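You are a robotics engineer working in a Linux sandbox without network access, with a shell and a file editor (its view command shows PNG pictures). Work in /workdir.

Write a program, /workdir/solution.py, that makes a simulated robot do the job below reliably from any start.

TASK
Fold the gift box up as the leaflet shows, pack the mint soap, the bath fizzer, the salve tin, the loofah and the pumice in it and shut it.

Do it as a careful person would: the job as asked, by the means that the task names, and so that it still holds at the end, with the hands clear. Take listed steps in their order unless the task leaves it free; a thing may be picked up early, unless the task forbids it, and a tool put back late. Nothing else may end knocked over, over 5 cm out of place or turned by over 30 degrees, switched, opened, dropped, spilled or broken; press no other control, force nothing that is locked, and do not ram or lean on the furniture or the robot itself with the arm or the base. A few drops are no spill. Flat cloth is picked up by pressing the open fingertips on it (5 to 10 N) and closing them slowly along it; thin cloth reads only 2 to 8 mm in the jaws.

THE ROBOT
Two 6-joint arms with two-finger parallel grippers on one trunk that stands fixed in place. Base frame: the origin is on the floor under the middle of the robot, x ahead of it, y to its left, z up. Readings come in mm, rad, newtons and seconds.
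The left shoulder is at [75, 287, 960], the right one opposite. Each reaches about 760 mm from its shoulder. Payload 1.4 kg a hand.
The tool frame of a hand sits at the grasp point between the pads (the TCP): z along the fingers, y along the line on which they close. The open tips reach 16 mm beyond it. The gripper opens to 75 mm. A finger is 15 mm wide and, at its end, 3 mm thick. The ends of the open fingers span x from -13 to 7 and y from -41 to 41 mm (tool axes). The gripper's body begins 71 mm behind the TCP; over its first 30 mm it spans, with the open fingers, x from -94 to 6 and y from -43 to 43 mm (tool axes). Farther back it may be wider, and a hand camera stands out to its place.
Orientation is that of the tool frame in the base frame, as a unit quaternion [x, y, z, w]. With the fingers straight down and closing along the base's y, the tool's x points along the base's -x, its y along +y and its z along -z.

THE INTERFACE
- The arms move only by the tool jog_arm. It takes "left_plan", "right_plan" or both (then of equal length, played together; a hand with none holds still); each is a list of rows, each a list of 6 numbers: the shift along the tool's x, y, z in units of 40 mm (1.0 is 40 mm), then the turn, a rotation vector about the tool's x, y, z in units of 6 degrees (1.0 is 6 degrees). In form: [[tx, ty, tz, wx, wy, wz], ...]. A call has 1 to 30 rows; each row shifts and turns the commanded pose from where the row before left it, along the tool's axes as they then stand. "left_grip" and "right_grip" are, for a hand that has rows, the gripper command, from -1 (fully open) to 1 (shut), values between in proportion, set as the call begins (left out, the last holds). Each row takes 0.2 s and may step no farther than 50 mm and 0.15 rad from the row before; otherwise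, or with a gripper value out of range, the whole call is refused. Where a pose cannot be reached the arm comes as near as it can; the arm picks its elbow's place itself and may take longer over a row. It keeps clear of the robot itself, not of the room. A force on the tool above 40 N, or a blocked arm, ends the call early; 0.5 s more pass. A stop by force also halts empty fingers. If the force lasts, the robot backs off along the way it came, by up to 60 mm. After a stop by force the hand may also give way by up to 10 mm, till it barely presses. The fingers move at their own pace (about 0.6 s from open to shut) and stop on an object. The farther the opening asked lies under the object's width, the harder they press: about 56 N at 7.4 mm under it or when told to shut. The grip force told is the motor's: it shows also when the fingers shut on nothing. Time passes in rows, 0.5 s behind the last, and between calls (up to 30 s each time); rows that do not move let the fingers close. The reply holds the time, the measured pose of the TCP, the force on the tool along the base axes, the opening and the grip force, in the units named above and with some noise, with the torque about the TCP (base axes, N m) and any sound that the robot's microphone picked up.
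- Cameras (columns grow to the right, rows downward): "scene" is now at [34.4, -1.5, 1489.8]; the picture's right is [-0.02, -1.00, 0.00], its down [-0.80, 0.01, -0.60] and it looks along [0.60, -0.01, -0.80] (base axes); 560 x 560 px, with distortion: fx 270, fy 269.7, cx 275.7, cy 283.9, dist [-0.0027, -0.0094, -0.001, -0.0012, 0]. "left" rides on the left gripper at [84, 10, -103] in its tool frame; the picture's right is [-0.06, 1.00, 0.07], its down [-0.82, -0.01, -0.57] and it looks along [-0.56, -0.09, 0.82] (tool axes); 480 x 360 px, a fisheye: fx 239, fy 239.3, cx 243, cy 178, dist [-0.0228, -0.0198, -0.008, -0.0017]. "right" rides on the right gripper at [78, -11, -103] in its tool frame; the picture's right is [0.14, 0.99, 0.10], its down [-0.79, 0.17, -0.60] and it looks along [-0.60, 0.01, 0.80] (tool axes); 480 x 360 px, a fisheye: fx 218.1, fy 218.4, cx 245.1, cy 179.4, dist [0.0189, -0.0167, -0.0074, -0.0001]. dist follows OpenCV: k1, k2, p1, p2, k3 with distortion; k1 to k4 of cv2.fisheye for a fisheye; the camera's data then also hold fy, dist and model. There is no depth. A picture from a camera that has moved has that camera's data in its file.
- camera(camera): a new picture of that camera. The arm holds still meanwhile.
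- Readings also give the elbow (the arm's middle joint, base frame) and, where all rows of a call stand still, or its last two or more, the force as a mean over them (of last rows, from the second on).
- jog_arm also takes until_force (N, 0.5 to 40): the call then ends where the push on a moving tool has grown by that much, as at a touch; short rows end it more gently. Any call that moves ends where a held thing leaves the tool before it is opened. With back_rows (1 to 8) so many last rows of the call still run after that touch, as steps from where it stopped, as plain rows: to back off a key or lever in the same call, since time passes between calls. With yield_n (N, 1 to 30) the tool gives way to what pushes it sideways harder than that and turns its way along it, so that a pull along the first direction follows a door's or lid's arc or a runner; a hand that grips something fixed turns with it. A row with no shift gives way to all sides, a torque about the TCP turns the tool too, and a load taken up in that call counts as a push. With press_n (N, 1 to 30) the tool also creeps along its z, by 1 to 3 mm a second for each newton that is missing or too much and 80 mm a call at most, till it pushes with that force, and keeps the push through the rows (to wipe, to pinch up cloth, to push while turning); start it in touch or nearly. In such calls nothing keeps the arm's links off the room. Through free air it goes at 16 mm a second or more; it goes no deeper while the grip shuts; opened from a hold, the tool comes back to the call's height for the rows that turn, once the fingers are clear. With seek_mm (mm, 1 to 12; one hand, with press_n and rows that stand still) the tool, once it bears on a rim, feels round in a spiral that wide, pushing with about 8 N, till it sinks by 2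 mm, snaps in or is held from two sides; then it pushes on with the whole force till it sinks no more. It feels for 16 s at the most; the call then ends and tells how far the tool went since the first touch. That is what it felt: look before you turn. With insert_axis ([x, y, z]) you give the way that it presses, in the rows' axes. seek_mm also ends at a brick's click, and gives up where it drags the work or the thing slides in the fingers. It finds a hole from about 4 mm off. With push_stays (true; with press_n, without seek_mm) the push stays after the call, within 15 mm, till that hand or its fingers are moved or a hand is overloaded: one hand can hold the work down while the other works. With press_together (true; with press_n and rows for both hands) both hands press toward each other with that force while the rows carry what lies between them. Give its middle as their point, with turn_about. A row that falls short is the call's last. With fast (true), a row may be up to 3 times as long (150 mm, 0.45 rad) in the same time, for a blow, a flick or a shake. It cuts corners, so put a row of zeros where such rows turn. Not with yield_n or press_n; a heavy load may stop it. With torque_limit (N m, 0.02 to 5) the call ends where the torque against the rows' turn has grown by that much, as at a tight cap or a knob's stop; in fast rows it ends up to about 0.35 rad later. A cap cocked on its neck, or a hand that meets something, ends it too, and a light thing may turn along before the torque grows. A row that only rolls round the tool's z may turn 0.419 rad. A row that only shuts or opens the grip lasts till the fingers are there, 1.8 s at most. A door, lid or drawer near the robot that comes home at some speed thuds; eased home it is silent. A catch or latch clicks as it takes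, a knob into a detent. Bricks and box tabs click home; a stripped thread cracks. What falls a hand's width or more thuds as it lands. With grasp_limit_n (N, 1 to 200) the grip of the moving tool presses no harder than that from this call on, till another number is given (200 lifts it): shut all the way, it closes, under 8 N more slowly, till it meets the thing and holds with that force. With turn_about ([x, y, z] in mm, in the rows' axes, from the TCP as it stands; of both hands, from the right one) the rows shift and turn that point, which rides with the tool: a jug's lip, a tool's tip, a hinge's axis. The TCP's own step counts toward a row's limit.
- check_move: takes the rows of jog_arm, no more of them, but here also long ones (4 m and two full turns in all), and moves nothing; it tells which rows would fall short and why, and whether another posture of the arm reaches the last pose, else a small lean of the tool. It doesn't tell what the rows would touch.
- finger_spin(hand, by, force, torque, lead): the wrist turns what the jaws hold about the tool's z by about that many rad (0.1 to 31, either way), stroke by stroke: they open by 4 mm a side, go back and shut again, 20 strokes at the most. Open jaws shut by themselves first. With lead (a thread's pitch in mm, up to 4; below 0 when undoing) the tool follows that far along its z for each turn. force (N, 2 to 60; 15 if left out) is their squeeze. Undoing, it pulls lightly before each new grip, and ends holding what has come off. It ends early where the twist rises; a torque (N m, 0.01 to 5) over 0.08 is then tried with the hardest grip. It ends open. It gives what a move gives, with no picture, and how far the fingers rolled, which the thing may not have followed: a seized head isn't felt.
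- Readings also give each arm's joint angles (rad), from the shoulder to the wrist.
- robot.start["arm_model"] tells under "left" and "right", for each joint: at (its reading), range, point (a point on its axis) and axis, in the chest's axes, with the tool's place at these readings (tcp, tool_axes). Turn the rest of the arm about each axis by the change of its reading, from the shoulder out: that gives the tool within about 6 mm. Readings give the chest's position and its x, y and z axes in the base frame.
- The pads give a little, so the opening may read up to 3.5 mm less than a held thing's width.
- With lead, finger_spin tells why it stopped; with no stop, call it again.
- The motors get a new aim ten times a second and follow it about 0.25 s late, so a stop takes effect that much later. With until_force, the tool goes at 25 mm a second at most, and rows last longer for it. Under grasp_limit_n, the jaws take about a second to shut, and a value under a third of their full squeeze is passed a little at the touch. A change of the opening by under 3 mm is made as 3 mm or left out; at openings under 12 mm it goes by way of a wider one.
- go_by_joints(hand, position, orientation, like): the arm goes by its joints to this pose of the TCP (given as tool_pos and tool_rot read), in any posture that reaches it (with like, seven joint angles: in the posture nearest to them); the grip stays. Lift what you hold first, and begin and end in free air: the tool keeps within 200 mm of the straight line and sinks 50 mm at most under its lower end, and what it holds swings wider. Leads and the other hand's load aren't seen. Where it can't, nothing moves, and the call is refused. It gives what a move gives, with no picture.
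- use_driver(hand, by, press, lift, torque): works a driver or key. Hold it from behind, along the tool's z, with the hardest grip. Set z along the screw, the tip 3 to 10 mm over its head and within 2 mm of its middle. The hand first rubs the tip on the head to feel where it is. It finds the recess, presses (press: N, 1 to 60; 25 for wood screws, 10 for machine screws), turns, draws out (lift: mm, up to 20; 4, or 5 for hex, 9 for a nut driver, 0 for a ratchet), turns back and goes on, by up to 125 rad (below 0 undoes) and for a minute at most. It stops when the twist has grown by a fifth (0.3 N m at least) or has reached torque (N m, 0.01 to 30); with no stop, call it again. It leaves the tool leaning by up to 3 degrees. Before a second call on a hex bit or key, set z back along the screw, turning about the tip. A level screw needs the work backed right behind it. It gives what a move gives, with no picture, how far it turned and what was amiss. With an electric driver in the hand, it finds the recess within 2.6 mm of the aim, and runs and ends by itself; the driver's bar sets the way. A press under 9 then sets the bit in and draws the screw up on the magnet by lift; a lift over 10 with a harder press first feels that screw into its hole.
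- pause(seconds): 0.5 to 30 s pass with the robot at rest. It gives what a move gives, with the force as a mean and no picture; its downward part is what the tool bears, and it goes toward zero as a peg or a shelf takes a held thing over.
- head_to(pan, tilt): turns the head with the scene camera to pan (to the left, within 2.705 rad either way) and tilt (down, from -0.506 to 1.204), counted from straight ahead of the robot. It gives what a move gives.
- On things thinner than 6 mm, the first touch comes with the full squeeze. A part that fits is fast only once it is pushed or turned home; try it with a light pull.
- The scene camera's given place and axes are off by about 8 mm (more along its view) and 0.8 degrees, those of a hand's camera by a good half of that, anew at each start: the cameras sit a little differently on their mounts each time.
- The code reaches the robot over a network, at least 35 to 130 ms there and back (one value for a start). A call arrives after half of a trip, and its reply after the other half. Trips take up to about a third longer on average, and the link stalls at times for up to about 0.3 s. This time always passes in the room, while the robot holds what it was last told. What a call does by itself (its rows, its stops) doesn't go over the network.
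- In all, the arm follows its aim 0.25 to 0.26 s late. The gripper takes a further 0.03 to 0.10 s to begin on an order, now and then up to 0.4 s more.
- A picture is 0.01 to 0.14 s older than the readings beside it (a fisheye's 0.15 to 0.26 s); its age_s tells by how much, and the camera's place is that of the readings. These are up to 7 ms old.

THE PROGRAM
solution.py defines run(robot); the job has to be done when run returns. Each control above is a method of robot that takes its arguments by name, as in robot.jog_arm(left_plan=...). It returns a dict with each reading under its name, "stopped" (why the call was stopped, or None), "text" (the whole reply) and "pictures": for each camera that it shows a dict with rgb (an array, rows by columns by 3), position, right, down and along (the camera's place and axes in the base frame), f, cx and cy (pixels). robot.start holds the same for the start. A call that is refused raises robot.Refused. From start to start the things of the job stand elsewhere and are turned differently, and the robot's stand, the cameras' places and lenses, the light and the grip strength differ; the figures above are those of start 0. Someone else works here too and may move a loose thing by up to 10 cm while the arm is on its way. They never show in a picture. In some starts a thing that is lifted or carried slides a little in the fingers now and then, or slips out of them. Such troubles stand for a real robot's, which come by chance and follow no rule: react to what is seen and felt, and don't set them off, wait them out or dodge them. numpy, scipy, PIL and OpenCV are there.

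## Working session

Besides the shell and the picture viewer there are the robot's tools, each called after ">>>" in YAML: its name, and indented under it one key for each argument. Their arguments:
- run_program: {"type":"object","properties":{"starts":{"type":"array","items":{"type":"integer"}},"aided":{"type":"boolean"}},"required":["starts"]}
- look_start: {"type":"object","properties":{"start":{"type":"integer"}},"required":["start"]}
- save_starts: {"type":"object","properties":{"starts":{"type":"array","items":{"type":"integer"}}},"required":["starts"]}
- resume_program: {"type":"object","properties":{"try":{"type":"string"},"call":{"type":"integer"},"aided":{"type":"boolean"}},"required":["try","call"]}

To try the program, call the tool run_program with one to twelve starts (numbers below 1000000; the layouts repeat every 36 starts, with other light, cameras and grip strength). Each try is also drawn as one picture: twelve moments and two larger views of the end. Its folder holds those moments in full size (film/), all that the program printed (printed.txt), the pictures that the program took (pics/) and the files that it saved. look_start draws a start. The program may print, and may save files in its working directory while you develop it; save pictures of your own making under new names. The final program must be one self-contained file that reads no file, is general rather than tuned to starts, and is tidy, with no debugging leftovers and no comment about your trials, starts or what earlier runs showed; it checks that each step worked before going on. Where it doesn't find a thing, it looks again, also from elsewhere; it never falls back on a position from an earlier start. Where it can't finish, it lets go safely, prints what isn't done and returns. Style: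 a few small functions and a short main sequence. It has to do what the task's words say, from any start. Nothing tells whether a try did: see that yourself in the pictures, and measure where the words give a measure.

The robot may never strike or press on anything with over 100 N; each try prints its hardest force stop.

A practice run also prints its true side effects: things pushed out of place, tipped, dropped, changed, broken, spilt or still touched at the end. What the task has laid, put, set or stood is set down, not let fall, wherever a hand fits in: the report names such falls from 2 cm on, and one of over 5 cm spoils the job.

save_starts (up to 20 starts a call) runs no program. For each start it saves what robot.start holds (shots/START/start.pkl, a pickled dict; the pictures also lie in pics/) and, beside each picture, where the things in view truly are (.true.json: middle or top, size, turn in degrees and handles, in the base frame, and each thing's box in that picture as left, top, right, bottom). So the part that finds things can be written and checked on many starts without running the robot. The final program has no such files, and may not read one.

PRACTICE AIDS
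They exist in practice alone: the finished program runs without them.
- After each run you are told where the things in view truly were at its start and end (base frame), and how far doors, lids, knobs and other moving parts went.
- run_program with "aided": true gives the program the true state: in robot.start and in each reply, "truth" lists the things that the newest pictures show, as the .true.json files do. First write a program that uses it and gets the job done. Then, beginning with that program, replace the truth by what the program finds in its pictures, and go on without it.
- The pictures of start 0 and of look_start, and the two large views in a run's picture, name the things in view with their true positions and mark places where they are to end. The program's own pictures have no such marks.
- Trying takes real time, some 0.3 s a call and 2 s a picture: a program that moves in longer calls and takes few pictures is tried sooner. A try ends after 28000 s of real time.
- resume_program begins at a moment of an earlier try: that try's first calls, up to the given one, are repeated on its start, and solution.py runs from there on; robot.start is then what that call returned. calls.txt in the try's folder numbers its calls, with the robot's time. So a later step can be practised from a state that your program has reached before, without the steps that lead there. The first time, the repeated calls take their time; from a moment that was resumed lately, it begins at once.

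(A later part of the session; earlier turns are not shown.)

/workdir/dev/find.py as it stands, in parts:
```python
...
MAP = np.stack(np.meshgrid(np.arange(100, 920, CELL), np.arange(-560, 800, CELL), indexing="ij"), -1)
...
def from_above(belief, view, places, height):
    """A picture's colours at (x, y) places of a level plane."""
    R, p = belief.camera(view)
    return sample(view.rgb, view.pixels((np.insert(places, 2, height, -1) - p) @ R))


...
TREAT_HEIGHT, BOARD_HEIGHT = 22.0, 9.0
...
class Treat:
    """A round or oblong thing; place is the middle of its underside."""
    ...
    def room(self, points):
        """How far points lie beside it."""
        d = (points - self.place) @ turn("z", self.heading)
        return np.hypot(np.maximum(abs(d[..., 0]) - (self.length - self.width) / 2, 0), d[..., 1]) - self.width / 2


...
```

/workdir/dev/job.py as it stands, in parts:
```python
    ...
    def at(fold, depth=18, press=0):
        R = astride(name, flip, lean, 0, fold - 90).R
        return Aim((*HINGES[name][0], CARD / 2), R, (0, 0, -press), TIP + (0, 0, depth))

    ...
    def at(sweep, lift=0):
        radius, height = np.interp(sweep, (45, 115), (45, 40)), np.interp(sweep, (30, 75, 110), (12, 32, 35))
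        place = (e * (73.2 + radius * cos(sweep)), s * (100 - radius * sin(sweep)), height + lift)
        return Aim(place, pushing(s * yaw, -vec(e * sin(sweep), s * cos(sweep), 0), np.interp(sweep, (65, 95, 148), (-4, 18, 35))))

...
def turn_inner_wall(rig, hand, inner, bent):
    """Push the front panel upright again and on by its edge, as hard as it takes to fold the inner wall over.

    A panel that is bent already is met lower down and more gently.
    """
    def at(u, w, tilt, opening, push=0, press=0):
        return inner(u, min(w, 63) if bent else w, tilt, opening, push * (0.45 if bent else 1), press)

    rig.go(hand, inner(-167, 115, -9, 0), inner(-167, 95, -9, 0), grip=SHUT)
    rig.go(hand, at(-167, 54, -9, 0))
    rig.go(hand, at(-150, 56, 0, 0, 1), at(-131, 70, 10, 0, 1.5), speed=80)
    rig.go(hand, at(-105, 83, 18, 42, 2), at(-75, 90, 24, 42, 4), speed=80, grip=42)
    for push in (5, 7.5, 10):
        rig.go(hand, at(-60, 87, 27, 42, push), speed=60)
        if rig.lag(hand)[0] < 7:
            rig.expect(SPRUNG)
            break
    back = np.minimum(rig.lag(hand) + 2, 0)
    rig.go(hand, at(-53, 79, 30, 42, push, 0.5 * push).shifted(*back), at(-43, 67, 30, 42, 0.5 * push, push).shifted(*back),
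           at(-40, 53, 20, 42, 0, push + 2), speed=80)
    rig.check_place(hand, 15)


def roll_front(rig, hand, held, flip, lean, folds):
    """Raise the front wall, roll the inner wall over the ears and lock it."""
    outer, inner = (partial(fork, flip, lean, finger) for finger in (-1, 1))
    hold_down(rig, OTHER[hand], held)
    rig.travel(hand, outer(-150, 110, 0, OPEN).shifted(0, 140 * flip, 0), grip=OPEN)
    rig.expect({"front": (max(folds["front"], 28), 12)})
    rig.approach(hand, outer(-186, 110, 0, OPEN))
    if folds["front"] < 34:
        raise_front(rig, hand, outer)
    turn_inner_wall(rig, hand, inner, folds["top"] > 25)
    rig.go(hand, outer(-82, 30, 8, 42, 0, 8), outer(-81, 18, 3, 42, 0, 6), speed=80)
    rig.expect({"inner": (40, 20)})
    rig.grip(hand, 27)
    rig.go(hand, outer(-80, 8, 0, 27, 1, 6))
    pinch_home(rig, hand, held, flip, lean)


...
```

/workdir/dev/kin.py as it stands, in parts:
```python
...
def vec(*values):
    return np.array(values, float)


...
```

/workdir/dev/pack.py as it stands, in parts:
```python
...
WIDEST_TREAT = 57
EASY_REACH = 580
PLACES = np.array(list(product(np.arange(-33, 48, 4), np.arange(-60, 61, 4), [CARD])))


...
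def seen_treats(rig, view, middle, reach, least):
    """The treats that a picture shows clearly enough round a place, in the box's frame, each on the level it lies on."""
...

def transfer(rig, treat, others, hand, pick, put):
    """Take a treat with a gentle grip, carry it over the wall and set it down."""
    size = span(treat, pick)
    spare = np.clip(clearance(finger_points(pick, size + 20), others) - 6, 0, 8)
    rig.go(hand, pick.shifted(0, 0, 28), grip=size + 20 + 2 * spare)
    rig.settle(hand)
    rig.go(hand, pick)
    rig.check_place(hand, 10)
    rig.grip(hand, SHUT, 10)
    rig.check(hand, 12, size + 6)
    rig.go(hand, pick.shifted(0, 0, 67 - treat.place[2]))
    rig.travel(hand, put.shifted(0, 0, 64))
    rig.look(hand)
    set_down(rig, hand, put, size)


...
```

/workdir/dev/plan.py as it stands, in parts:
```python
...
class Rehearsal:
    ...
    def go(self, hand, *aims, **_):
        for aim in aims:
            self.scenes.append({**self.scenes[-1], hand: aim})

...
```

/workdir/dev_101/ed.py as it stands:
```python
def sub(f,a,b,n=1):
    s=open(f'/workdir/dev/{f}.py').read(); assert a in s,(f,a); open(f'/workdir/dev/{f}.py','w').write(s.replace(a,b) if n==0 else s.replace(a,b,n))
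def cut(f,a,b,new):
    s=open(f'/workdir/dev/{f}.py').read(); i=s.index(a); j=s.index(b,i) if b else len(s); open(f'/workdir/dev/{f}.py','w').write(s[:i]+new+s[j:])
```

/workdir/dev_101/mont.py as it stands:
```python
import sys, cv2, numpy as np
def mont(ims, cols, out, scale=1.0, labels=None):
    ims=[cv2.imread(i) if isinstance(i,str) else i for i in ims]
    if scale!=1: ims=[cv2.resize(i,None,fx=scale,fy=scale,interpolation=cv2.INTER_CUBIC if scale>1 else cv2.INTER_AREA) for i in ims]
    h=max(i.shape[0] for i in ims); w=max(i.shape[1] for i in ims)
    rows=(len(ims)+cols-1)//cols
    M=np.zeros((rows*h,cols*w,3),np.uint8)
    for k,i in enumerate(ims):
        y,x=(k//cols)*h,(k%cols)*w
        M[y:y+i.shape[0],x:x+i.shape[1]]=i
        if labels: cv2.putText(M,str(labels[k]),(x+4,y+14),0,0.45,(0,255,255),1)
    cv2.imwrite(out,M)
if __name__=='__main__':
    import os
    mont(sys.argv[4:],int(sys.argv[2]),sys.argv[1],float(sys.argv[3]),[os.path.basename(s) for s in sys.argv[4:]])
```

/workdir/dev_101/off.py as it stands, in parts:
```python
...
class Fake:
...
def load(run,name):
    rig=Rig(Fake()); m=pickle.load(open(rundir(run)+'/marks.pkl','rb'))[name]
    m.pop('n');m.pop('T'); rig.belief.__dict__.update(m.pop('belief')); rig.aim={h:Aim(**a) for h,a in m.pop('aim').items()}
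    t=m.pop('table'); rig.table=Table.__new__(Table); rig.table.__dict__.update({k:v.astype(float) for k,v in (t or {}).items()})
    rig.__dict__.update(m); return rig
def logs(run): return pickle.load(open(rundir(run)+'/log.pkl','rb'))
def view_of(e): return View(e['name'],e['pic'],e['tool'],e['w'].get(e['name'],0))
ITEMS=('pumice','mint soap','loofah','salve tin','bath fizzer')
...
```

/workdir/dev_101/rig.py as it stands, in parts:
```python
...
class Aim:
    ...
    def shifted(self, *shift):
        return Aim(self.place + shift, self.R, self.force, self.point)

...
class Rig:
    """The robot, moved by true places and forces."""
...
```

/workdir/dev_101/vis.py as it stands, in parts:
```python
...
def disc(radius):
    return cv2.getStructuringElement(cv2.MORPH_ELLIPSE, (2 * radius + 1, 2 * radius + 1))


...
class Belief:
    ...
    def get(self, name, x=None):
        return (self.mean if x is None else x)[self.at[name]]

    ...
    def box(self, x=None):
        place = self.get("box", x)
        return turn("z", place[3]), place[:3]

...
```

```bash
cd /workdir; cat /tmp/h2.py; cat dev/T; grep -n "roll" runs/106_start36/log.txt runs/106_start39/log.txt runs/106_start53/log.txt | cut -c1-250; python3 /tmp/h2.py 90 | grep -v "f1[01] |" | head -50
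```

```text
exec(open('/workdir/dev/off.py').read())
I=lambda v:','.join('%.0f'%x for x in np.round(v)+0.0)
for d in sorted(glob.glob('/workdir/runs/*')):
    if int(d.split('/')[-1][:3])<int(sys.argv[1]) or not os.path.exists(d+'/trace.pkl'): continue
    T=pickle.load(open(d+'/trace.pkl','rb')); txt=open(d+'/log.txt').read()
    for m in re.finditer(r'\n(\d+) roll (\w \d+)([^\n]*)\n(.{7})',txt):
        n=int(m[1]); E=[e for e in T if n<e['n']<n+28 and e['at'][0] in('roll_front','raise_front','turn_inner_wall') and e['aim'][2]<94]
        if 1: print(d.split('/')[-1].replace('start',''),m[2],' | '.join(I(e['pos']-e['aim'])+' f%.0f'%e['folds'].get('front',0) for e in E[1:]))
#!/usr/bin/env python3
import sys,pickle,glob,numpy as np
r=sys.argv[1].split('_'); T=pickle.load(open(glob.glob('/workdir/runs/%03d_start%s/trace.pkl'%(int(r[0]),r[1]))[0],'rb'))
A=lambda k:''.join(w[0] for w in k.split()) if ' ' in k else k
I=lambda v:','.join('%.0f'%x for x in np.round(v)+0.0)
last={}; lb=''
for e in T:
    ch={k:v for k,v in e['folds'].items() if abs(v-last.get(k,0))>1.5}; last.update(ch)
    if any(int(a.split('-')[0])<=e['n']<=int(a.split('-')[-1]) for a in sys.argv[2:]):
        b=' '.join(e['box'].split())
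        print(e['n'],e['h'][0],I(e['aim']),'d',I(e['pos']-e['aim']),'F',I(e['F']),'w%.0f'%e['w'],' '.join('%s=%.0f'%(A(k),v) for k,v in ch.items()),b if b[:-2]!=lb[:-2] else ''); lb=b or lb
runs/106_start36/log.txt:21:374 roll R 20 
runs/106_start36/log.txt:23:404 roll R 27 ~~ 431 click, click > front=90 top=81 inner=98 lfe=90 
runs/106_start39/log.txt:18:321 roll R 20 
runs/106_start39/log.txt:21:374 roll R 27 ~~ 405 click, click > front=89 top=86/81 inner=93/99 lfe=90 
runs/106_start53/log.txt:20:354 roll R 20 ~~ 389 click, click > front=89 top=91/81 inner=88/99 lfe=90 rfe=90 
091_14 R 33 4,0,-3 f50 | 0,-1,-1 f84 | -1,0,4 f45 | -9,0,2 f48 | -1,1,-1 f90 | 8,-1,-1 f91 | 7,-5,-4 f89 | 11,-3,-2 f89 | -1,-1,0 f90 | 2,3,-1 f90
091_2 R 33 -9,1,0 f43 | 1,2,1 f86 | 0,1,1 f46 | -8,1,1 f51 | -4,-2,-5 f90 | 2,-1,-1 f90 | 2,-3,4 f90 | 6,0,5 f90 | 3,5,-2 f90 | 3,1,-1 f90
092_11 R 33 4,1,-2 f51 | 3,1,-2 f86 | 1,2,4 f46 | -8,2,2 f49 | -2,-1,-2 f90 | 7,-1,-3 f90 | 6,-1,6 f90 | 8,1,8 f90 | 0,-3,-1 f90
092_12 R 33 4,1,4 f55 | 2,0,2 f88 | 2,-1,3 f48 | 0,-1,2 f56 | -6,-1,-9 f89 | 1,-3,-2 f89 | 0,-3,-4 f88 | 6,0,-3 f88 | 0,1,-3 f90
093_12 R 33 6,-1,4 f55 | -1,0,1 f86 | 0,1,5 f44 | -15,-1,1 f46 | -6,1,-7 f90 | 1,-1,0 f90 | 1,-2,2 f89 | 6,1,4 f89 | 1,1,-2 f90
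093_34 R 33 5,-1,-2 f49 | -1,-1,-1 f82 | -1,-1,1 f44 | -9,-2,-1 f46 | -5,-3,0 f90 | 8,-5,-4 f90 | 7,-9,0 f89 | 11,-4,3 f89 | -2,-1,0 f90
093_34 L 10 28,-4,13 f90 | 23,0,9 f90 | 2,1,0 f90 | 11,-1,1 f90 | 11,-2,7 f90 | 17,-2,-1 f90 | 21,-2,-2 f90 | 24,-2,5 f90 | -2,0,-1 f90
094_2 R 33 6,1,6 f54 | -1,2,3 f84 | 2,1,3 f45 | -13,0,-1 f46 | -4,0,-4 f91 | 3,-1,0 f91 | 2,-1,6 f90 | 7,1,7 f90
094_34 R 33 7,-2,-2 f51 | 0,-2,-2 f82 | 0,2,2 f44 | -8,1,1 f47 | 1,0,-1 f90 | 6,-5,-4 f90 | 9,-5,3 f90 | 12,-3,5 f90 | -1,-2,-2 f90
094_4 R 22 6,1,5 f54 | 3,1,3 f86 | 2,0,3 f46 | -6,-1,1 f50 | -2,-1,-7 f87 | 4,0,1 f88 | 3,0,3 f89 | 7,3,4 f89 | 1,2,-1 f90
094_6 R 22 -4,-1,3 f46 | 3,1,3 f88 | 2,0,4 f47 | -5,-2,2 f52 | -5,1,-6 f87 | 2,0,-3 f88 | 2,0,2 f89 | 7,1,4 f89 | 1,1,0 f90
096_2 R 33 4,3,5 f52 | 0,3,3 f85 | 2,0,1 f45 | -11,0,-2 f48 | -3,0,-4 f90 | 3,-2,0 f90 | 3,-3,3 f90
096_34 R 22 7,-1,-1 f52 | 0,-1,0 f82 | 1,1,2 f44 | -7,0,1 f47 | 1,0,-1 f90 | 10,0,0 f90 | 10,-1,3 f90
096_4 R 22 0,2,4 f49 | 0,2,2 f85 | 1,0,3 f46 | -10,1,1 f49 | -3,0,-6 f86 | 2,0,0 f88 | 2,0,1 f89
096_8 R 22 4,-2,-2 f49 | -1,-3,-2 f82 | 1,4,4 f43 | -9,2,2 f47 | -3,1,0 f90 | 9,1,2 f90 | 8,1,0 f90 | 8,1,0 f90
097_10 R 33 4,1,-1 f50 | 0,1,0 f83 | 1,0,2 f45 | -8,-1,0 f48 | -5,-2,-2 f90 | 8,-4,-4 f90 | 8,-4,4 f90
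097_13 R 33 4,2,7 f53 | 0,2,5 f85 | 0,2,6 f45 | -11,1,3 f47 | 0,0,-2 f90 | 8,0,2 f90 | 9,-1,5 f90
097_15 R 22 6,1,4 f54 | 2,2,1 f86 | 2,-1,5 f47 | -6,-2,2 f51 | -3,2,-1 f90 | 2,1,2 f91 | 1,0,6 f90
098_16 R 33 7,-1,-2 f48 | -3,-1,-4 f75 | 0,1,3 f39 | -10,1,1 f44 | -29,-22,-34 f78 | -46,-27,-14 f76 | -32,-24,-4 f76
098_16 R 22 12,-2,2 f67 | -5,-2,-4 f88 | -10,-3,10 f39 | -33,-4,-2 f36 | -2,-5,21 f90
098_16 R 33 16,0,9 f66 | 2,0,2 f87 | 1,1,5 f50 | 0,-1,1 f56 | -3,-2,3 f91 | 6,-2,2 f91 | 7,-4,2 f89
098_18 R 33 9,1,4 f48 | -5,1,2 f72 | -2,-1,6 f35 | -9,-4,-3 f42
098_18 R 33 9,1,4 f48 | -5,1,2 f72 | -2,-1,6 f35 | -9,-4,-3 f42 | -30,-28,-38 f72 | -51,-21,-10 f66 | -40,-16,-3 f64
098_18 R 33 14,-1,7 f60 | -6,-2,-2 f76 | 0,0,6 f39 | -16,-1,-2 f40
098_18 R 33 14,-1,7 f60 | -6,-2,-2 f76 | 0,0,6 f39 | -16,-1,-2 f40 | -35,-25,-40 f73 | -52,-21,-10 f63 | -38,-17,-2 f63
098_18 R 33 
098_18 R 33 14,-4,-6 f60 | -5,-5,-5 f82 | 0,3,6 f44 | -10,2,4 f46 | -43,-2,-5 f73 | -46,-14,-12 f76 | -32,-14,-3 f78
098_18 R 33 18,-2,4 f50 | 10,-1,5 f74 | 1,2,4 f45 | 6,-2,-3 f45
098_18 R 33 18,-2,4 f50 | 10,-1,5 f74 | 1,2,4 f45 | 6,-2,-3 f45 | -13,-7,6 f91
098_18 R 33 19,1,10 f53 | 11,2,7 f77 | 1,1,3 f46 | 7,-1,1 f46 | -14,-7,5 f91 | -29,-15,-9 f91 | -18,-11,-3 f91
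098_18 R 33 18,0,10 f61 | -4,-1,0 f76 | 0,0,6 f51 | 4,-2,-1 f54 | -34,-27,-40 f72 | -51,-22,-12 f64 | -37,-18,-3 f65
098_19 R 22 5,0,4 f55 | 1,0,2 f86 | 2,-1,3 f46 | -8,-2,1 f50 | -4,1,-7 f87 | 1,0,-2 f88 | 2,-1,2 f89
098_4 R 22 6,1,4 f55 | 0,1,1 f85 | 2,-2,3 f46 | -11,-2,-1 f48 | -2,0,-6 f89 | 2,0,1 f89 | 2,-1,-2 f89
098_5 R 33 -38,-3,-17 f28 | -80,-4,-29 f28 | 1,-1,0 f18 | 8,0,-2 f18 | -20,-18,-29 f8 | -20,-15,-9 f3 | -15,-14,1 f4
098_5 R 33 
098_5 R 33 
098_5 R 33 -45,-7,-17 f16 | -20,0,-2 f14 | 1,0,0 f14 | 7,0,-1 f14 | -18,-13,-24 f12 | -17,-13,-8 f3 | -13,-11,1 f3
098_5 R 33 25,1,15 f9 | 21,0,10 f9 | 2,0,4 f9 | 8,1,2 f9 | -26,-12,-28 f8 | -24,-11,-8 f3 | -14,-9,2 f4
098_5 R 33 24,1,11 f9 | 19,0,5 f9 | 0,-1,-1 f9 | 6,-1,-2 f9 | -24,-14,-30 f5 | -24,-12,-9 f2 | -18,-12,0 f1
098_5 R 33 24,0,10 f8 | 19,0,5 f8 | -1,-1,-4 f8 | 6,-1,-2 f8 | -26,-13,-30 f5 | -25,-13,-9 f2 | -18,-12,0 f0
098_5 R 33 
098_5 R 33 25,2,18 f7 | 21,1,14 f7 | 1,1,5 f7 | 8,0,4 f7 | -30,-16,-29 f7 | -25,-14,-8 f3 | -15,-11,2 f4
098_9 R 10 6,1,5 f53 | 1,2,3 f85 | 1,0,4 f45 | -5,-2,3 f51 | -1,-1,-3 f90 | 8,1,1 f90 | 9,1,5 f90
099_16 R 33 6,-1,-3 f52 | -1,-2,-3 f83 | 3,-1,3 f44 | 8,-1,0 f63 | -28,-2,7 f91
099_16 R 33 17,0,9 f67 | 4,0,2 f89 | 1,0,2 f50 | 11,-3,0 f65 | -3,-3,-5 f91 | 9,-2,-1 f91 | 8,-2,4 f90
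099_18 R 33 6,0,3 f54 | 1,0,2 f86 | 1,0,4 f46
099_18 R 33 6,0,3 f54 | 1,0,2 f86 | 1,0,4 f46 | 10,-2,1 f65 | -4,-3,-2 f91 | 8,-4,-2 f90 | 8,-4,3 f89
099_20 R 22 -3,1,3 f47 | 3,1,3 f87 | 2,-1,3 f47 | 11,0,3 f65 | -1,-2,-4 f87 | 3,0,-1 f89 | 2,0,2 f89
099_21 R 33 3,4,5 f54 | 0,4,3 f85 | 2,0,3 f45 | 9,1,2 f65 | -3,-3,9 f93 | -3,1,37 f93 | 9,2,47 f92
099_21 R 22 17,5,11 f46 | 10,3,6 f62 | 1,0,3 f24 | 13,2,4 f30 | 22,2,21 f60
```

```bash
cd /workdir; dev/T 106_36 388-402; echo; dev/T 106_39 336-352; echo; dev/T 106_53 369-384; echo; python3 /tmp/h2.py 100 | grep "^10[012]" | cut -c1-8,9-12,55-200
```

```text
389 r -170,-45,115 d 1,1,2 F -4,-1,0 w50 top=1 inner=1 rfe=87 [-1 -1 0] 0.2
390 r -167,-45,95 d 1,0,2 F -5,-2,1 w0  
391 r -167,-45,54 d 2,-1,4 F -1,1,1 w0 front=48 
392 r -131,-45,70 d 8,0,1 F 7,2,-1 w0 front=64 
393 r -75,-45,90 d 7,-1,8 F -9,-2,0 w42 front=90 top=7 inner=6 rfe=90 
394 r -60,-45,87 d 6,0,10 F -7,-1,1 w42 top=17 inner=13 
395 r -40,-45,53 d 3,2,16 F -2,0,10 w42 top=58 
397 l 43,21,96 d -2,-1,-4 F 6,-3,-2 w20 lbe=90 
399 r -53,-59,148 d 0,-1,-3 F 4,2,0 w62 front=52 top=47 inner=1 rfe=87 [ 9 -10 0] 4.2
400 l 91,342,198 d -1,-1,-4 F -5,-2,-2 w20  
401 r -478,-528,198 d 1,0,0 F -1,4,-2 w62  

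336 r -170,-45,115 d -1,-1,1 F -1,0,-1 w50 rfe=88 top=1 inner=1 [2 2 0] 0.5
337 r -167,-45,95 d 0,0,2 F -1,-1,1 w0  
338 r -167,-45,54 d 0,0,3 F -5,-1,1 w0 front=47 
339 r -131,-45,70 d 7,0,0 F 3,0,0 w0 front=62 ls=80 
340 r -75,-45,90 d 8,-2,7 F -10,0,-1 w42 front=90 rfe=90 top=7 inner=6 
341 r -60,-45,87 d 4,-2,7 F -7,-1,0 w42 rfe=98 top=16 inner=13 
342 r -40,-45,53 d 4,0,13 F -6,-1,11 w42 rfe=103 top=55 inner=16 ls=82 
343 r -81,-45,18 d 7,0,32 F -7,-1,14 w42 top=67 inner=22 ls=85 
345 r -80,-45,8 d 7,0,42 F -4,-1,17 w28 rfe=100 inner=27 
346 r -72,-45,8 d 13,1,44 F 1,0,16 w28 top=69 inner=24 
348 l -72,65,71 d 1,1,-2 F 4,-1,-2 w0 rfe=91 top=84 inner=18 ls=89 lfe=90 [3 2 0] 0.5
350 l -52,76,164 d -2,0,-2 F -2,1,-2 w20  
352 r -73,-59,106 d -2,3,-8 F -4,0,-3 w20 front=52 rfe=88 top=47 rbe=88 inner=17 lfe=86 [37 4 0] 3.5

369 r -170,-45,115 d 0,0,0 F -3,-1,0 w50 rfe=86 top=1 inner=1 [ 0 -1 1] 0.4
370 r -167,-45,95 d 1,0,2 F 0,0,0 w0  
371 r -167,-45,54 d 0,0,3 F 0,0,1 w0 front=47 
372 r -131,-45,70 d 6,0,1 F 3,0,1 w0 front=62 
373 r -75,-45,90 d 8,-1,8 F -1,1,0 w42 rfe=90 front=90 top=7 inner=5 
374 r -60,-45,87 d 8,0,11 F -5,1,2 w42 top=17 inner=13 
375 r -40,-45,53 d -3,2,-6 F -1,-1,4 w43 front=86 top=94 ls=90 
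376 r -81,-45,18 d 3,0,-1 F -5,0,5 w43 front=88 rs=90 top=97 inner=40 
378 r -80,-45,8 d 4,0,2 F -4,0,3 w26 inner=62 
379 r -72,-45,8 d 9,2,4 F 7,1,1 w26  
381 l -72,65,71 d 1,0,-1 F 4,-2,-1 w0 front=90 top=75 inner=105 lfe=90 [ 0 -2 2] 0.4 tilt1

100_21 R 27 0,1 f64 | 7,0,6 f90 | 3,0,5 f91 | 0,0,-2 f90 | 3,0,2 f91 | 2,1,6 f90
100_24 R 27 2,1 f62 | 8,-2,7 f90 | 4,-3,6 f91 | -4,0,-7 f86 | 2,-1,0 f88 | 2,-2,0 f89
100_25 R 33 
100_25 R 27 ,0,2 f62 | 7,-3,5 f90 | 4,-2,5 f91 | -2,0,-5 f86 | 3,-1,0 f88 | 3,-1,2 f89
100_26 R 20 ,0,-3 f61 | 6,-1,2 f90 | 2,-2,2 f91 | -6,2,-8 f87 | 0,-2,-9 f88 | 2,-3,-2 f89
100_5 R 33 -
100_5 R 33 -
100_5 R 33 -
100_5 R 33 -
100_5 R 33 -
100_5 R 33 -
100_5 R 33 -
100_5 R 33 -
100_5 R 33 -
100_5 R 27 -
100_52 R 20 ,-1 f62 | -2,-4,-4 f87 | 0,-5,1 f91 | -1,-4,-6 f90 | 5,-1,0 f90 | 8,-2,4 f90
```

```bash
cd /workdir; python3 - <<'E'
exec(open('dev/ed.py').read())
sub('job','''    rig.go(hand, at(-105, 83, 18, 42, 2), at(-75, 90, 24, 42, 4), speed=80, grip=42)
    for push in (5, 7.5, 10):
        rig.go(hand, at(-60, 87, 27, 42, push), speed=60)''','''    rig.go(hand, at(-105, 83, 18, 50, 2), at(-75, 89, 24, 50, 4), speed=80, grip=50)
    for push in (5, 7.5, 10):
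        rig.go(hand, at(-60, 86, 27, 50, push), speed=60)''')
sub('job','''at(-53, 79, 30, 42, push, 0.5 * push).shifted(*back), at(-43, 67, 30, 42, 0.5 * push, push).shifted(*back),
           at(-40, 53, 20, 42, 0, push + 2), speed=80)''','''at(-53, 79, 30, 50, push, 0.5 * push).shifted(*back), at(-43, 67, 30, 50, 0.5 * push, push).shifted(*back),
           at(-39, 53, 20, 50, 0, push + 2), speed=80)''')
sub('job','''outer(-81, 18, 3, 42, 0, 6), speed=80)''','''outer(-81, 18, 3, 42, 0, 6), speed=80, grip=42)''')
E
cat dev/ed.py; cat dev/off.py; tail -32 runs/106_start43/log.txt | cut -c1-220 | head -16; ls runs/106_start43/pics/*.png | grep -E "/(79|80|81|82)[0-9]_" | xargs -n1 basename | tr '\n' ' '; grep -E "^ *(80[5-9]|81[01])" runs/106_start43/calls.txt | cut -c1-250
```

```text
def sub(f,a,b,n=1):
    s=open(f'/workdir/dev/{f}.py').read(); assert a in s,(f,a); open(f'/workdir/dev/{f}.py','w').write(s.replace(a,b) if n==0 else s.replace(a,b,n))
def cut(f,a,b,new):
    s=open(f'/workdir/dev/{f}.py').read(); i=s.index(a); j=s.index(b,i) if b else len(s); open(f'/workdir/dev/{f}.py','w').write(s[:i]+new+s[j:])
import sys,pickle,json,glob,copy,os; sys.path.insert(0,'/workdir/dev')
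for _f in ('kin','vis','find','rig','plan','job','pack','main'):
    if os.path.exists(f'/workdir/dev/{_f}.py'): exec(compile(open(f'/workdir/dev/{_f}.py').read(),f'/workdir/dev/{_f}.py','exec'))
np.set_printoptions(precision=1,suppress=True,linewidth=200)
from mont import mont
O=hand_turn
class Fake:
    def __init__(s):
        s.start=pickle.load(open('/workdir/shots/27/start.pkl','rb'))
def rundir(run): return glob.glob('/workdir/runs/%03d_start%s'%(int(str(run).split('_')[0]),(str(run)+'_*').split('_')[1]))[0]
def load(run,name):
    rig=Rig(Fake()); m=pickle.load(open(rundir(run)+'/marks.pkl','rb'))[name]
    m.pop('n');m.pop('T'); rig.belief.__dict__.update(m.pop('belief')); rig.aim={h:Aim(**a) for h,a in m.pop('aim').items()}
    t=m.pop('table'); rig.table=Table.__new__(Table); rig.table.__dict__.update({k:v.astype(float) for k,v in (t or {}).items()})
    rig.__dict__.update(m); return rig
def logs(run): return pickle.load(open(rundir(run)+'/log.pkl','rb'))
def view_of(e): return View(e['name'],e['pic'],e['tool'],e['w'].get(e['name'],0))
ITEMS=('pumice','mint soap','loofah','salve tin','bath fizzer')
def shot(s,cam='scene'):
    st=pickle.load(open(f'/workdir/shots/{s}/start.pkl','rb'))
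    tr=json.load(open(glob.glob(f'/workdir/shots/{s}/pics/*{cam}*.true.json')[0])); tr=tr if isinstance(tr,list) else tr.get('things',tr)
    return st,{t['name']:t for t in tr}
def draw_treats(B,v,mid,reach,found,cell=1.5):
    steps=np.arange(-reach-20,reach+20,cell); grid=np.stack(np.meshgrid(steps,steps,indexing='ij'),-1)+mid[:2]
    im=from_above(B,v,grid,mid[2]+11)[...,::-1].astype(np.uint8).copy()
    for t in found:
        c=((t.place[:2]-grid[0,0])/cell)[::-1].astype(int)
        cv2.ellipse(im,(int(c[0]),int(c[1])),(int(t.length/2/cell),int(t.width/2/cell)),90-t.heading,0,360,(0,0,255) if t.score>.5 else (255,0,0),1)
        cv2.putText(im,f'{t.score*100:.0f}',(int(c[0])-8,int(c[1])+4),0,0.4,(0,0,0),1)
    return im
515 lift L rw > rs=90 rw=23 
532 lift L rw > rw=29 
549 scoop L rw > rw=66 
569 bend L rw > rw=94 
588 lift L flap > flap=23 
605 scoop L flap   !! 622 left hand out of reach, approached as far as the arm can row 1 (row 1: the arm can't take that pose from this posture;  > flap=67 
629 bend L flap > flap=72 
648 tip L back > back=22 
== mark pack 667 t=1009 
668 carry ll [348 229  90] > lbe=86/96 
694 take left [-161  -15    9] 53x35 y109 s1.02 lean0 mint [0 2 8] y108 put [-29  52]  [-4 -2 -5] y119 
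719 take left [-301  -86    9] 58x38 y40 s0.87 lean20 pumi [4 3 9] y47 put [35 48]  [ 3 -6 -4] y162 
744 take left [-212 -123    9] 47x47 y90 s1.01 lean0 bath [3 0 9] y152 put [ 39 -48]  [-2 -3 -4] y167 
773 take left [-232  -44    9] 51x51 y90 s1.05 lean0 loof [ 0  5 10] y90 put [-25 -44]  [-6 -4 -3] y90 
802 take left [-153 -103    9] 44x44 y90 s1.04 lean0 salv [1 4 8] y156   !! 808  row 4 (left hand): the held thing left the tool; the commanded 
RECOVER stopped in row 4 (left ha  
798_left.png 807_scene.png 811_left.png 815_left.png 826_left.png 805 1228.2 s jog_arm
806 1231.1 s jog_arm
807 1232.1 s jog_arm
808 1234.6 s jog_arm
809 1235.7 s jog_arm
810 1237.1 s jog_arm
811 1240.1 s jog_arm
```

```bash
cd /workdir; python3 - <<'E'
exec(open('dev/off.py').read())
L=logs('106_43')
ix=[i for i,e in enumerate(L) if 797<e['n']<850]
print([(i,L[i]['n'],L[i]['name']) for i in ix])
ims=[];names=[]
for i in ix[:9]:
    e=L[i]; im=e['pic']['rgb'][...,::-1].copy()
    if e['name']=='scene': im=cv2.resize(im[170:350,200:440],(480,360),interpolation=cv2.INTER_CUBIC)
    ims.append(im); names.append(f"{e['n']} {e['name']}")
mont(ims,3,'/tmp/a.png',1,names)
print(L[ix[2]]['truth'].get('salve tin'))
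for k in ITEMS: print(L[ix[2]]['T'][k])
E
```

```text
[(130, 798, 'left'), (131, 802, 'left'), (132, 814, 'scene'), (133, 816, 'scene'), (134, 819, 'right'), (135, 824, 'left'), (136, 828, 'left'), (137, 833, 'scene'), (138, 835, 'scene'), (139, 838, 'right'), (140, 841, 'right'), (141, 844, 'right'), (142, 849, 'left')]
{'name': 'salve tin', 'centre': [440.0, 131.0, 772.0], 'size': [45.0, 45.0, 21.0], 'yaw': -141.0, 'tilt': 112, 'foot_top_z': [745.0, 799.0]}
{'name': 'pumice', 'centre': [313.0, 271.0, 759.0], 'size': [61.0, 41.0, 21.0], 'yaw': 72.0, 'tilt': 0, 'foot_top_z': [748.0, 770.0]}
{'name': 'mint soap', 'centre': [306.0, 200.0, 758.0], 'size': [59.0, 39.0, 20.0], 'yaw': 29.0, 'tilt': 0, 'foot_top_z': [748.0, 768.0]}
{'name': 'loofah', 'centre': [406.0, 201.0, 760.0], 'corners': [[380.0, 203.0, 769.0], [421.0, 180.0, 769.0], [432.0, 198.0, 769.0], [390.0, 222.0, 769.0]], 'top_z': 772.0}
{'name': 'salve tin', 'centre': [440.0, 131.0, 772.0], 'size': [45.0, 45.0, 21.0], 'yaw': -141.0, 'tilt': 112, 'foot_top_z': [745.0, 799.0]}
{'name': 'bath fizzer', 'centre': [406.0, 272.0, 759.0], 'size': [47.0, 47.0, 23.0], 'yaw': -103.0, 'tilt': 0, 'foot_top_z': [748.0, 771.0]}
```

View /tmp/a.png

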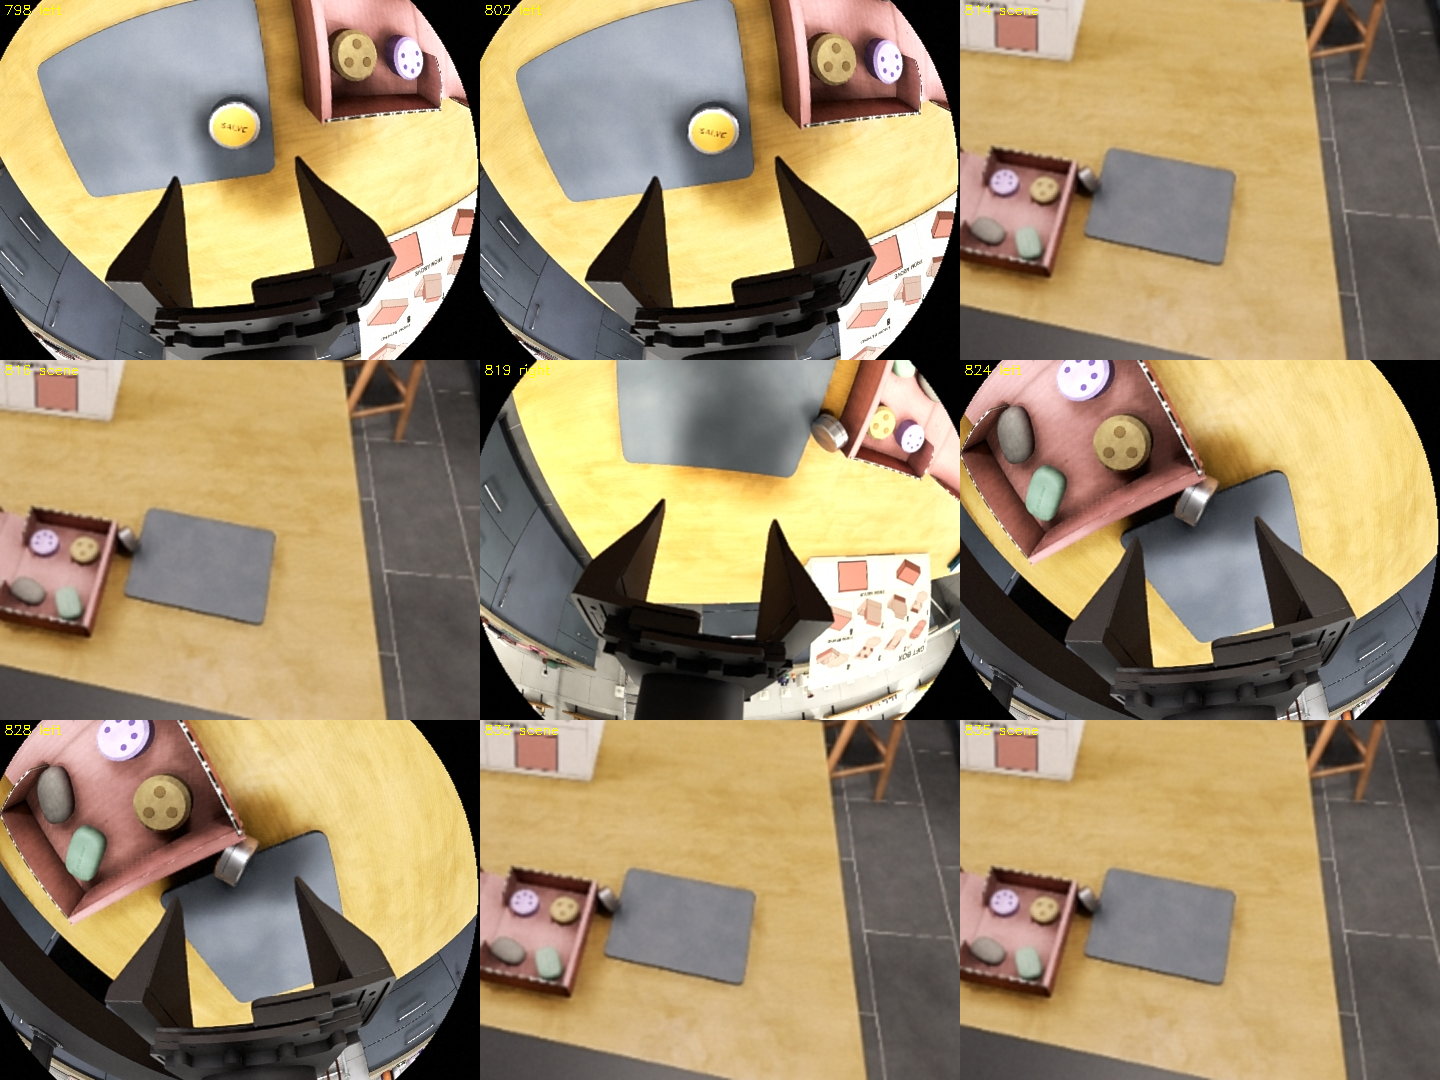

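```bash
cd /workdir; grep -c "take" runs/*/log.txt | grep -v ":0" | wc -l; grep -A3 "take.*left the tool" runs/*/log.txt | cut -c6-200; ls runs/106_start43; python3 - <<'E'
exec(open('dev/off.py').read())
L=logs('106_43')
rig=load('106_43','pack')
for i in (133,134,135,136,139,140,141):
    e=L[i]; v=view_of(e); rig.belief.mean=e.get('after',e['before'][0]).copy()
    R,p=rig.belief.box(); tr=R.T@(vec(440,131,772)-p-e['off'][:3])
    ts=seen_treats(rig,v,tr,30,0)
    print(e['n'],e['name'],np.round(tr),[(np.round(t.place-tr)[:2],t.length,t.width,round(t.heading),round(t.score,2)) for t in ts])
E
```

```text
46
094_start6/log.txt:731 take right [-220 -183    9] 53x35 y80 s0.89 lean10 pumi [-3 -3 10] y84 <r#127:1>   !! 748  row 1 (right hand): the held thing left the tool; the commande 
094_start6/log.txt-758 take right [-223 -112    2] 53x35 y78 s0.82 lean0 pumi [-3 -5  7] y81 tilt180 put [-29 -52]  [ 1  4 -5] y61 tilt180 
094_start6/log.txt-778 take left [-208 -206    9] 41x41 y89 s0.88 lean8 salv [3 2 9] y97 put [43 56]  [-7  0 -8] y128 
094_start6/log.txt-800 take left [-126 -337    9] 51x51 y89 s0.79 lean38 bath [ 1 15 11] y168 put [ 31 -48]  [-16   5  -3] y47   !! 834 left hand out of reach, approached as far as the arm can ro

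099_start20/log.txt:649 take right [-297  -84    9] 58x38 y109 s0.86 lean0 pumi [ 3 -3 10] y105   !! 660  row 1 (right hand): the held thing left the tool; the commande 
099_start20/log.txt-670 take right [-161 -177    9] 53x35 y109 s0.93 lean10 mint [ 5 -2  8] y112 put [-25 -48]  [ 1 -1 19] y45 
099_start20/log.txt-693 take right [-194  -93    9] 51x51 y99 s0.95 lean0 loof [ 3 -2 10] y99 put [-25  52]  [ 3 -1 -3] y99 
099_start20/log.txt-716 take right [-232 -166    9] 44x44 y99 s0.89 lean0 salv [ 7 -4  8] y55 put [31 20]  [ 0 -4 -5] y1 

100_start24/log.txt:736 take left [-234  -59    9] 44x44 y90 s0.94 lean0 bath [ 0  2 11] y121   !! 743  row 1 (left hand): the held thing left the tool; the commanded 
100_start24/log.txt-753 take left [-267 -162    9] 44x44 y90 s0.79 lean8 salv [-3 -2  9] y92 put [43 40]  [-1 -1 -8] y179 
100_start24/log.txt-776 take left [-232  -51    9] 41x41 y90 s0.91 lean0 bath [ 0  3 11] y122 put [ 7 -8]  [ 1 -4 -2] y168 
100_start24/log.txt-794 shut L   !! 814  row 4 (right hand): the held thing left the tool; the commande > back=88 lid=94 flap=86 rbe=90/100 

106_start43/log.txt:802 take left [-153 -103    9] 44x44 y90 s1.04 lean0 salv [1 4 8] y156   !! 808  row 4 (left hand): the held thing left the tool; the commanded 
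106_start43/log.txt-RECOVER stopped in row 4 (left ha  
106_start43/log.txt-RECOVER the treat is not there  
106_start43/log.txt-RECOVER the treat is not there  
calls.txt
film
film.png
log.pkl
log.txt
marks.pkl
pics
printed.txt
solution.py
trace.pkl
816 scene [-103.  -83.   25.] [(array([4., 2.]), 58, 38, -60, np.float64(0.54)), (array([  6., -34.]), 63, 42, 80, np.float64(0.23))]
819 right [-103.  -83.   25.] [(array([ 2., -0.]), 53, 35, -30, np.float64(0.72))]
824 left [-103.  -83.   25.] [(array([-20., -29.]), 58, 38, -80, np.float64(0.49)), (array([-10.,   6.]), 53, 35, -50, np.float64(0.39)), (array([ 24., -30.]), 53, 35, 50, np.float64(0.36))]
828 left [-103.  -83.   25.] [(array([-26., -28.]), 53, 35, -40, np.float64(0.47)), (array([-10.,   5.]), 53, 35, -50, np.float64(0.38)), (array([ 24., -30.]), 53, 35, 50, np.float64(0.36))]
838 right [-103.  -83.   25.] [(array([1., 1.]), 58, 38, -30, np.float64(0.67))]
841 right [-103.  -83.   25.] [(array([-18.,  20.]), 53, 35, -70, np.float64(0.58)), (array([  2., -19.]), 53, 35, 80, np.float64(0.42)), (array([19., 26.]), 58, 38, -60, np.float64(0.37))]
844 right [-103.  -83.   25.] [(array([ -4., -15.]), 53, 35, -70, np.float64(0.58)), (array([11., 24.]), 58, 38, -90, np.float64(0.47))]
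```

```bash
cd /workdir; python3 - <<'E'
exec(open('dev/ed.py').read())
sub('pack','''def transfer(rig''','''def turned_up(rig, before, after, treat):
    """Where a lost treat has landed, on whichever face: the patch that two scene pictures differ in, if possible not its old place."""
    R, p = rig.belief.box()
    old, new = (np.log(from_above(rig.belief, view, MAP, p[2] + TREAT_HEIGHT) + 30) for view in (before, after))
    change = cv2.morphologyEx(abs(new - old).max(-1).clip(0.06, 0.26) - 0.06, cv2.MORPH_OPEN, disc(1))
    places = (np.insert(MAP, 2, p[2] + BOARD_HEIGHT, -1) - p) @ R
    change = cv2.GaussianBlur(change, (0, 0), 3) * np.interp(treat.room(places), (0, 12, 380, 400), (0.25, 1, 1, 0))
    place = places[np.unravel_index(change.argmax(), change.shape)]
    return [Treat(place, 0, 50, 50, CERTAIN)] if change.max() > 0.02 else []


def transfer(rig''')
sub('pack','EASY_REACH = 580\n','EASY_REACH = 580\nCERTAIN = 9.0\n')
E
python3 - <<'E'
exec(open('/workdir/dev/off.py').read())
for run,n,pl in (('106_43',802,(-153,-103,9)),('100_24',736,(-234,-59,9)),('99_20',649,(-297,-84,9)),('94_6',731,(-220,-183,9)),('106_43',828,(-103,-83,9)),('106_43',850,(-103,-83,9))):
    L=logs(run); rig=Rig(Fake())
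    a=[e for e in L if e['name']=='scene' and e['n']<n][-1]; b=[e for e in L if e['name']=='scene' and e['n']>n][0]
    if len(b['after'])!=len(rig.belief.mean): print('size'); continue
    rig.belief.mean=b['after'].copy(); R,p=rig.belief.box()
    r=turned_up(rig,view_of(a),view_of(b),Treat(pl,0,50,50))
    print(run,[t.place for t in r],[(k,np.round(R.T@(vec(*t['centre'])-p-b['off'][:3]))) for k,t in b['truth'].items() if k in ITEMS and np.linalg.norm(vec(*t['centre'])-a['truth'][k]['centre'])>2])
E
```

```text
106_43 [array([-101.3,  -68.8,    9. ])] [('salve tin', array([-103.,  -83.,   25.]))]
100_24 [array([-229.7,  -22.4,    9. ])] [('bath fizzer', array([-232.,  -48.,   20.]))]
99_20 [array([-625.4, -144.2,    9. ])] [('pumice', array([-20., -57.,  13.]))]
94_6 [array([ -14.3, -140.6,    9. ])] [('mint soap', array([-22.,  41.,  13.])), ('pumice', array([-226., -120.,    9.]))]
106_43 [] []
106_43 [] []
```

```bash
cd /workdir; cat > /tmp/ch.py <<'E'
exec(open('/workdir/dev/off.py').read())
ims=[]
for run,n,pl in (('106_43',802,(-153,-103,9)),('100_24',736,(-234,-59,9)),('99_20',649,(-297,-84,9)),('94_6',731,(-220,-183,9))):
    L=logs(run); rig=Rig(Fake())
    a=[e for e in L if e['name']=='scene' and e['n']<n][-1]; b=[e for e in L if e['name']=='scene' and e['n']>n][0]
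    rig.belief.mean=b['after'].copy(); R,p=rig.belief.box(); print(a['n'],b['n'],a['pic']['along'],b['pic']['along'])
    old,new=(from_above(rig.belief,view_of(e),MAP,p[2]+22) for e in (a,b))
    d=abs(np.log(new+30)-np.log(old+30)).max(-1)
    ims.append(np.hstack([x[10:150,40:240] for x in (old[...,::-1],new[...,::-1],np.repeat((d*800).clip(0,255)[...,None],3,2))]).astype(np.uint8))
cv2.imwrite('/tmp/a.png',cv2.resize(np.vstack(ims),None,fx=2,fy=2))
E
python3 /tmp/ch.py
```

```text
794 814 [ 0.4  0.1 -0.9] [ 0.4  0.1 -0.9]
732 749 [ 0.4  0.1 -0.9] [ 0.4  0.1 -0.9]
645 666 [ 0.4  0.1 -0.9] [ 0.4  0.1 -0.9]
727 754 [ 0.4  0.1 -0.9] [ 0.4  0.1 -0.9]
```

View /tmp/a.png

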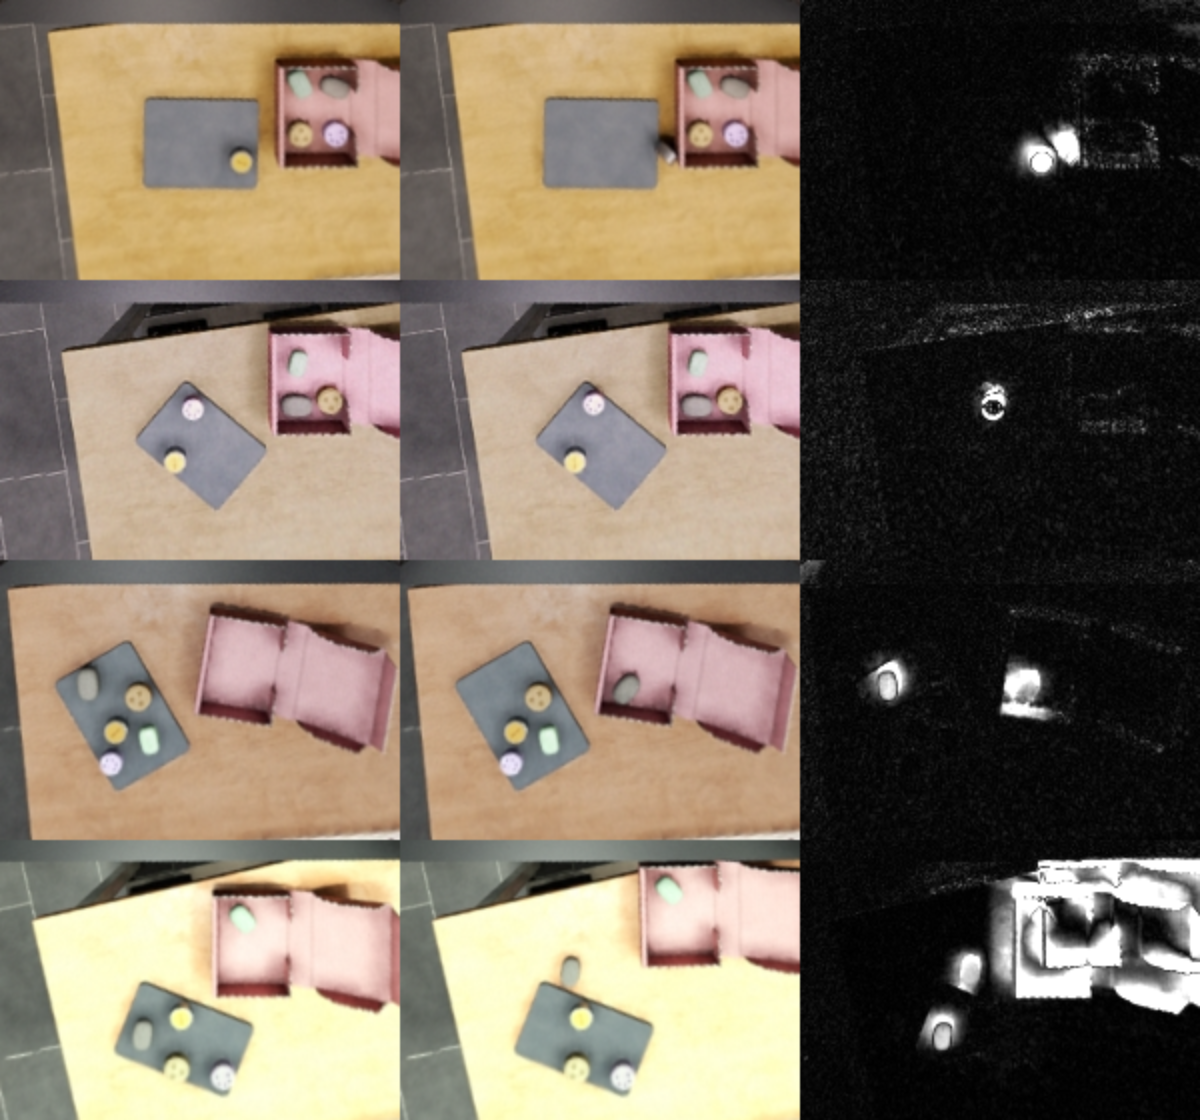

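```bash
cd /workdir; python3 - <<'E'
exec(open('dev/ed.py').read())
cut('pack','def turned_up(','def transfer(','''def turned_up(rig, before, after, treat):
    """Where a lost treat has landed, on whichever face: the small patch in which two scene pictures differ, besides its old place."""
    R, p = rig.belief.box()
    old, new = (np.log(from_above(rig.belief, view, MAP, p[2] + TREAT_HEIGHT) + 30) for view in (before, after))
    change = cv2.morphologyEx(np.interp(abs(new - old).max(-1), (0.12, 0.5), (0, 1)), cv2.MORPH_OPEN, disc(1)) * (rig.table.inside > 0)
    places = (np.insert(MAP, 2, p[2] + BOARD_HEIGHT, -1) - p) @ R
    likely = cv2.GaussianBlur(change * np.interp(treat.room(places), (4, 16), (0.2, 1)), (0, 0), 3)
    place = places[np.unravel_index(likely.argmax(), likely.shape)]
    return [Treat(place, 0, 50, 50, CERTAIN)] if likely.max() > 0.06 and change.sum() < 600 else []


''')
E
cat > /tmp/ch2.py <<'E'
exec(open('/workdir/dev/off.py').read())
for run,n,pl in (('106_43',802,(-153,-103,9)),('100_24',736,(-234,-59,9)),('99_20',649,(-297,-84,9)),('94_6',731,(-220,-183,9)),('106_43',828,(-103,-83,9)),('106_43',694,(-161,-15,9)),('106_43',719,(-301,-86,9)),('106_43',744,(-212,-123,9)),('106_43',773,(-232,-44,9))):
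    L=logs(run); rig=load(run,'pack')
    a=[e for e in L if e['name']=='scene' and e['n']<n][-1]; b=[e for e in L if e['name']=='scene' and e['n']>n][0]
    rig.belief.mean=b['after'].copy(); R,p=rig.belief.box()
    r=turned_up(rig,view_of(a),view_of(b),Treat(pl,0,50,50))
    print(run,[t.place for t in r],[(k,np.round(R.T@(vec(*t['centre'])-p-b['off'][:3]))) for k,t in b['truth'].items() if k in ITEMS and np.linalg.norm(vec(*t['centre'])-a['truth'][k]['centre'])>2])
E
python3 /tmp/ch2.py
```

```text
106_43 [array([-101.3,  -68.8,    9. ])] [('salve tin', array([-103.,  -83.,   25.]))]
100_24 [] [('bath fizzer', array([-232.,  -48.,   20.]))]
99_20 [array([-31.4, -33.9,   9. ])] [('pumice', array([-20., -57.,  13.]))]
94_6 [] [('mint soap', array([-22.,  41.,  13.])), ('pumice', array([-226., -120.,    9.]))]
106_43 [] []
106_43 [array([498. ,  11.8,   9. ])] [('mint soap', array([-35.,  51.,  11.]))]
106_43 [array([21.6, 66.8,  9. ])] [('pumice', array([36., 43., 12.]))]
106_43 [array([ 41.5, -53.5,   9. ])] [('bath fizzer', array([ 36., -50.,  12.]))]
106_43 [array([-50.1, -25.5,   9. ])] [('loofah', array([-34., -50.,  13.]))]
```

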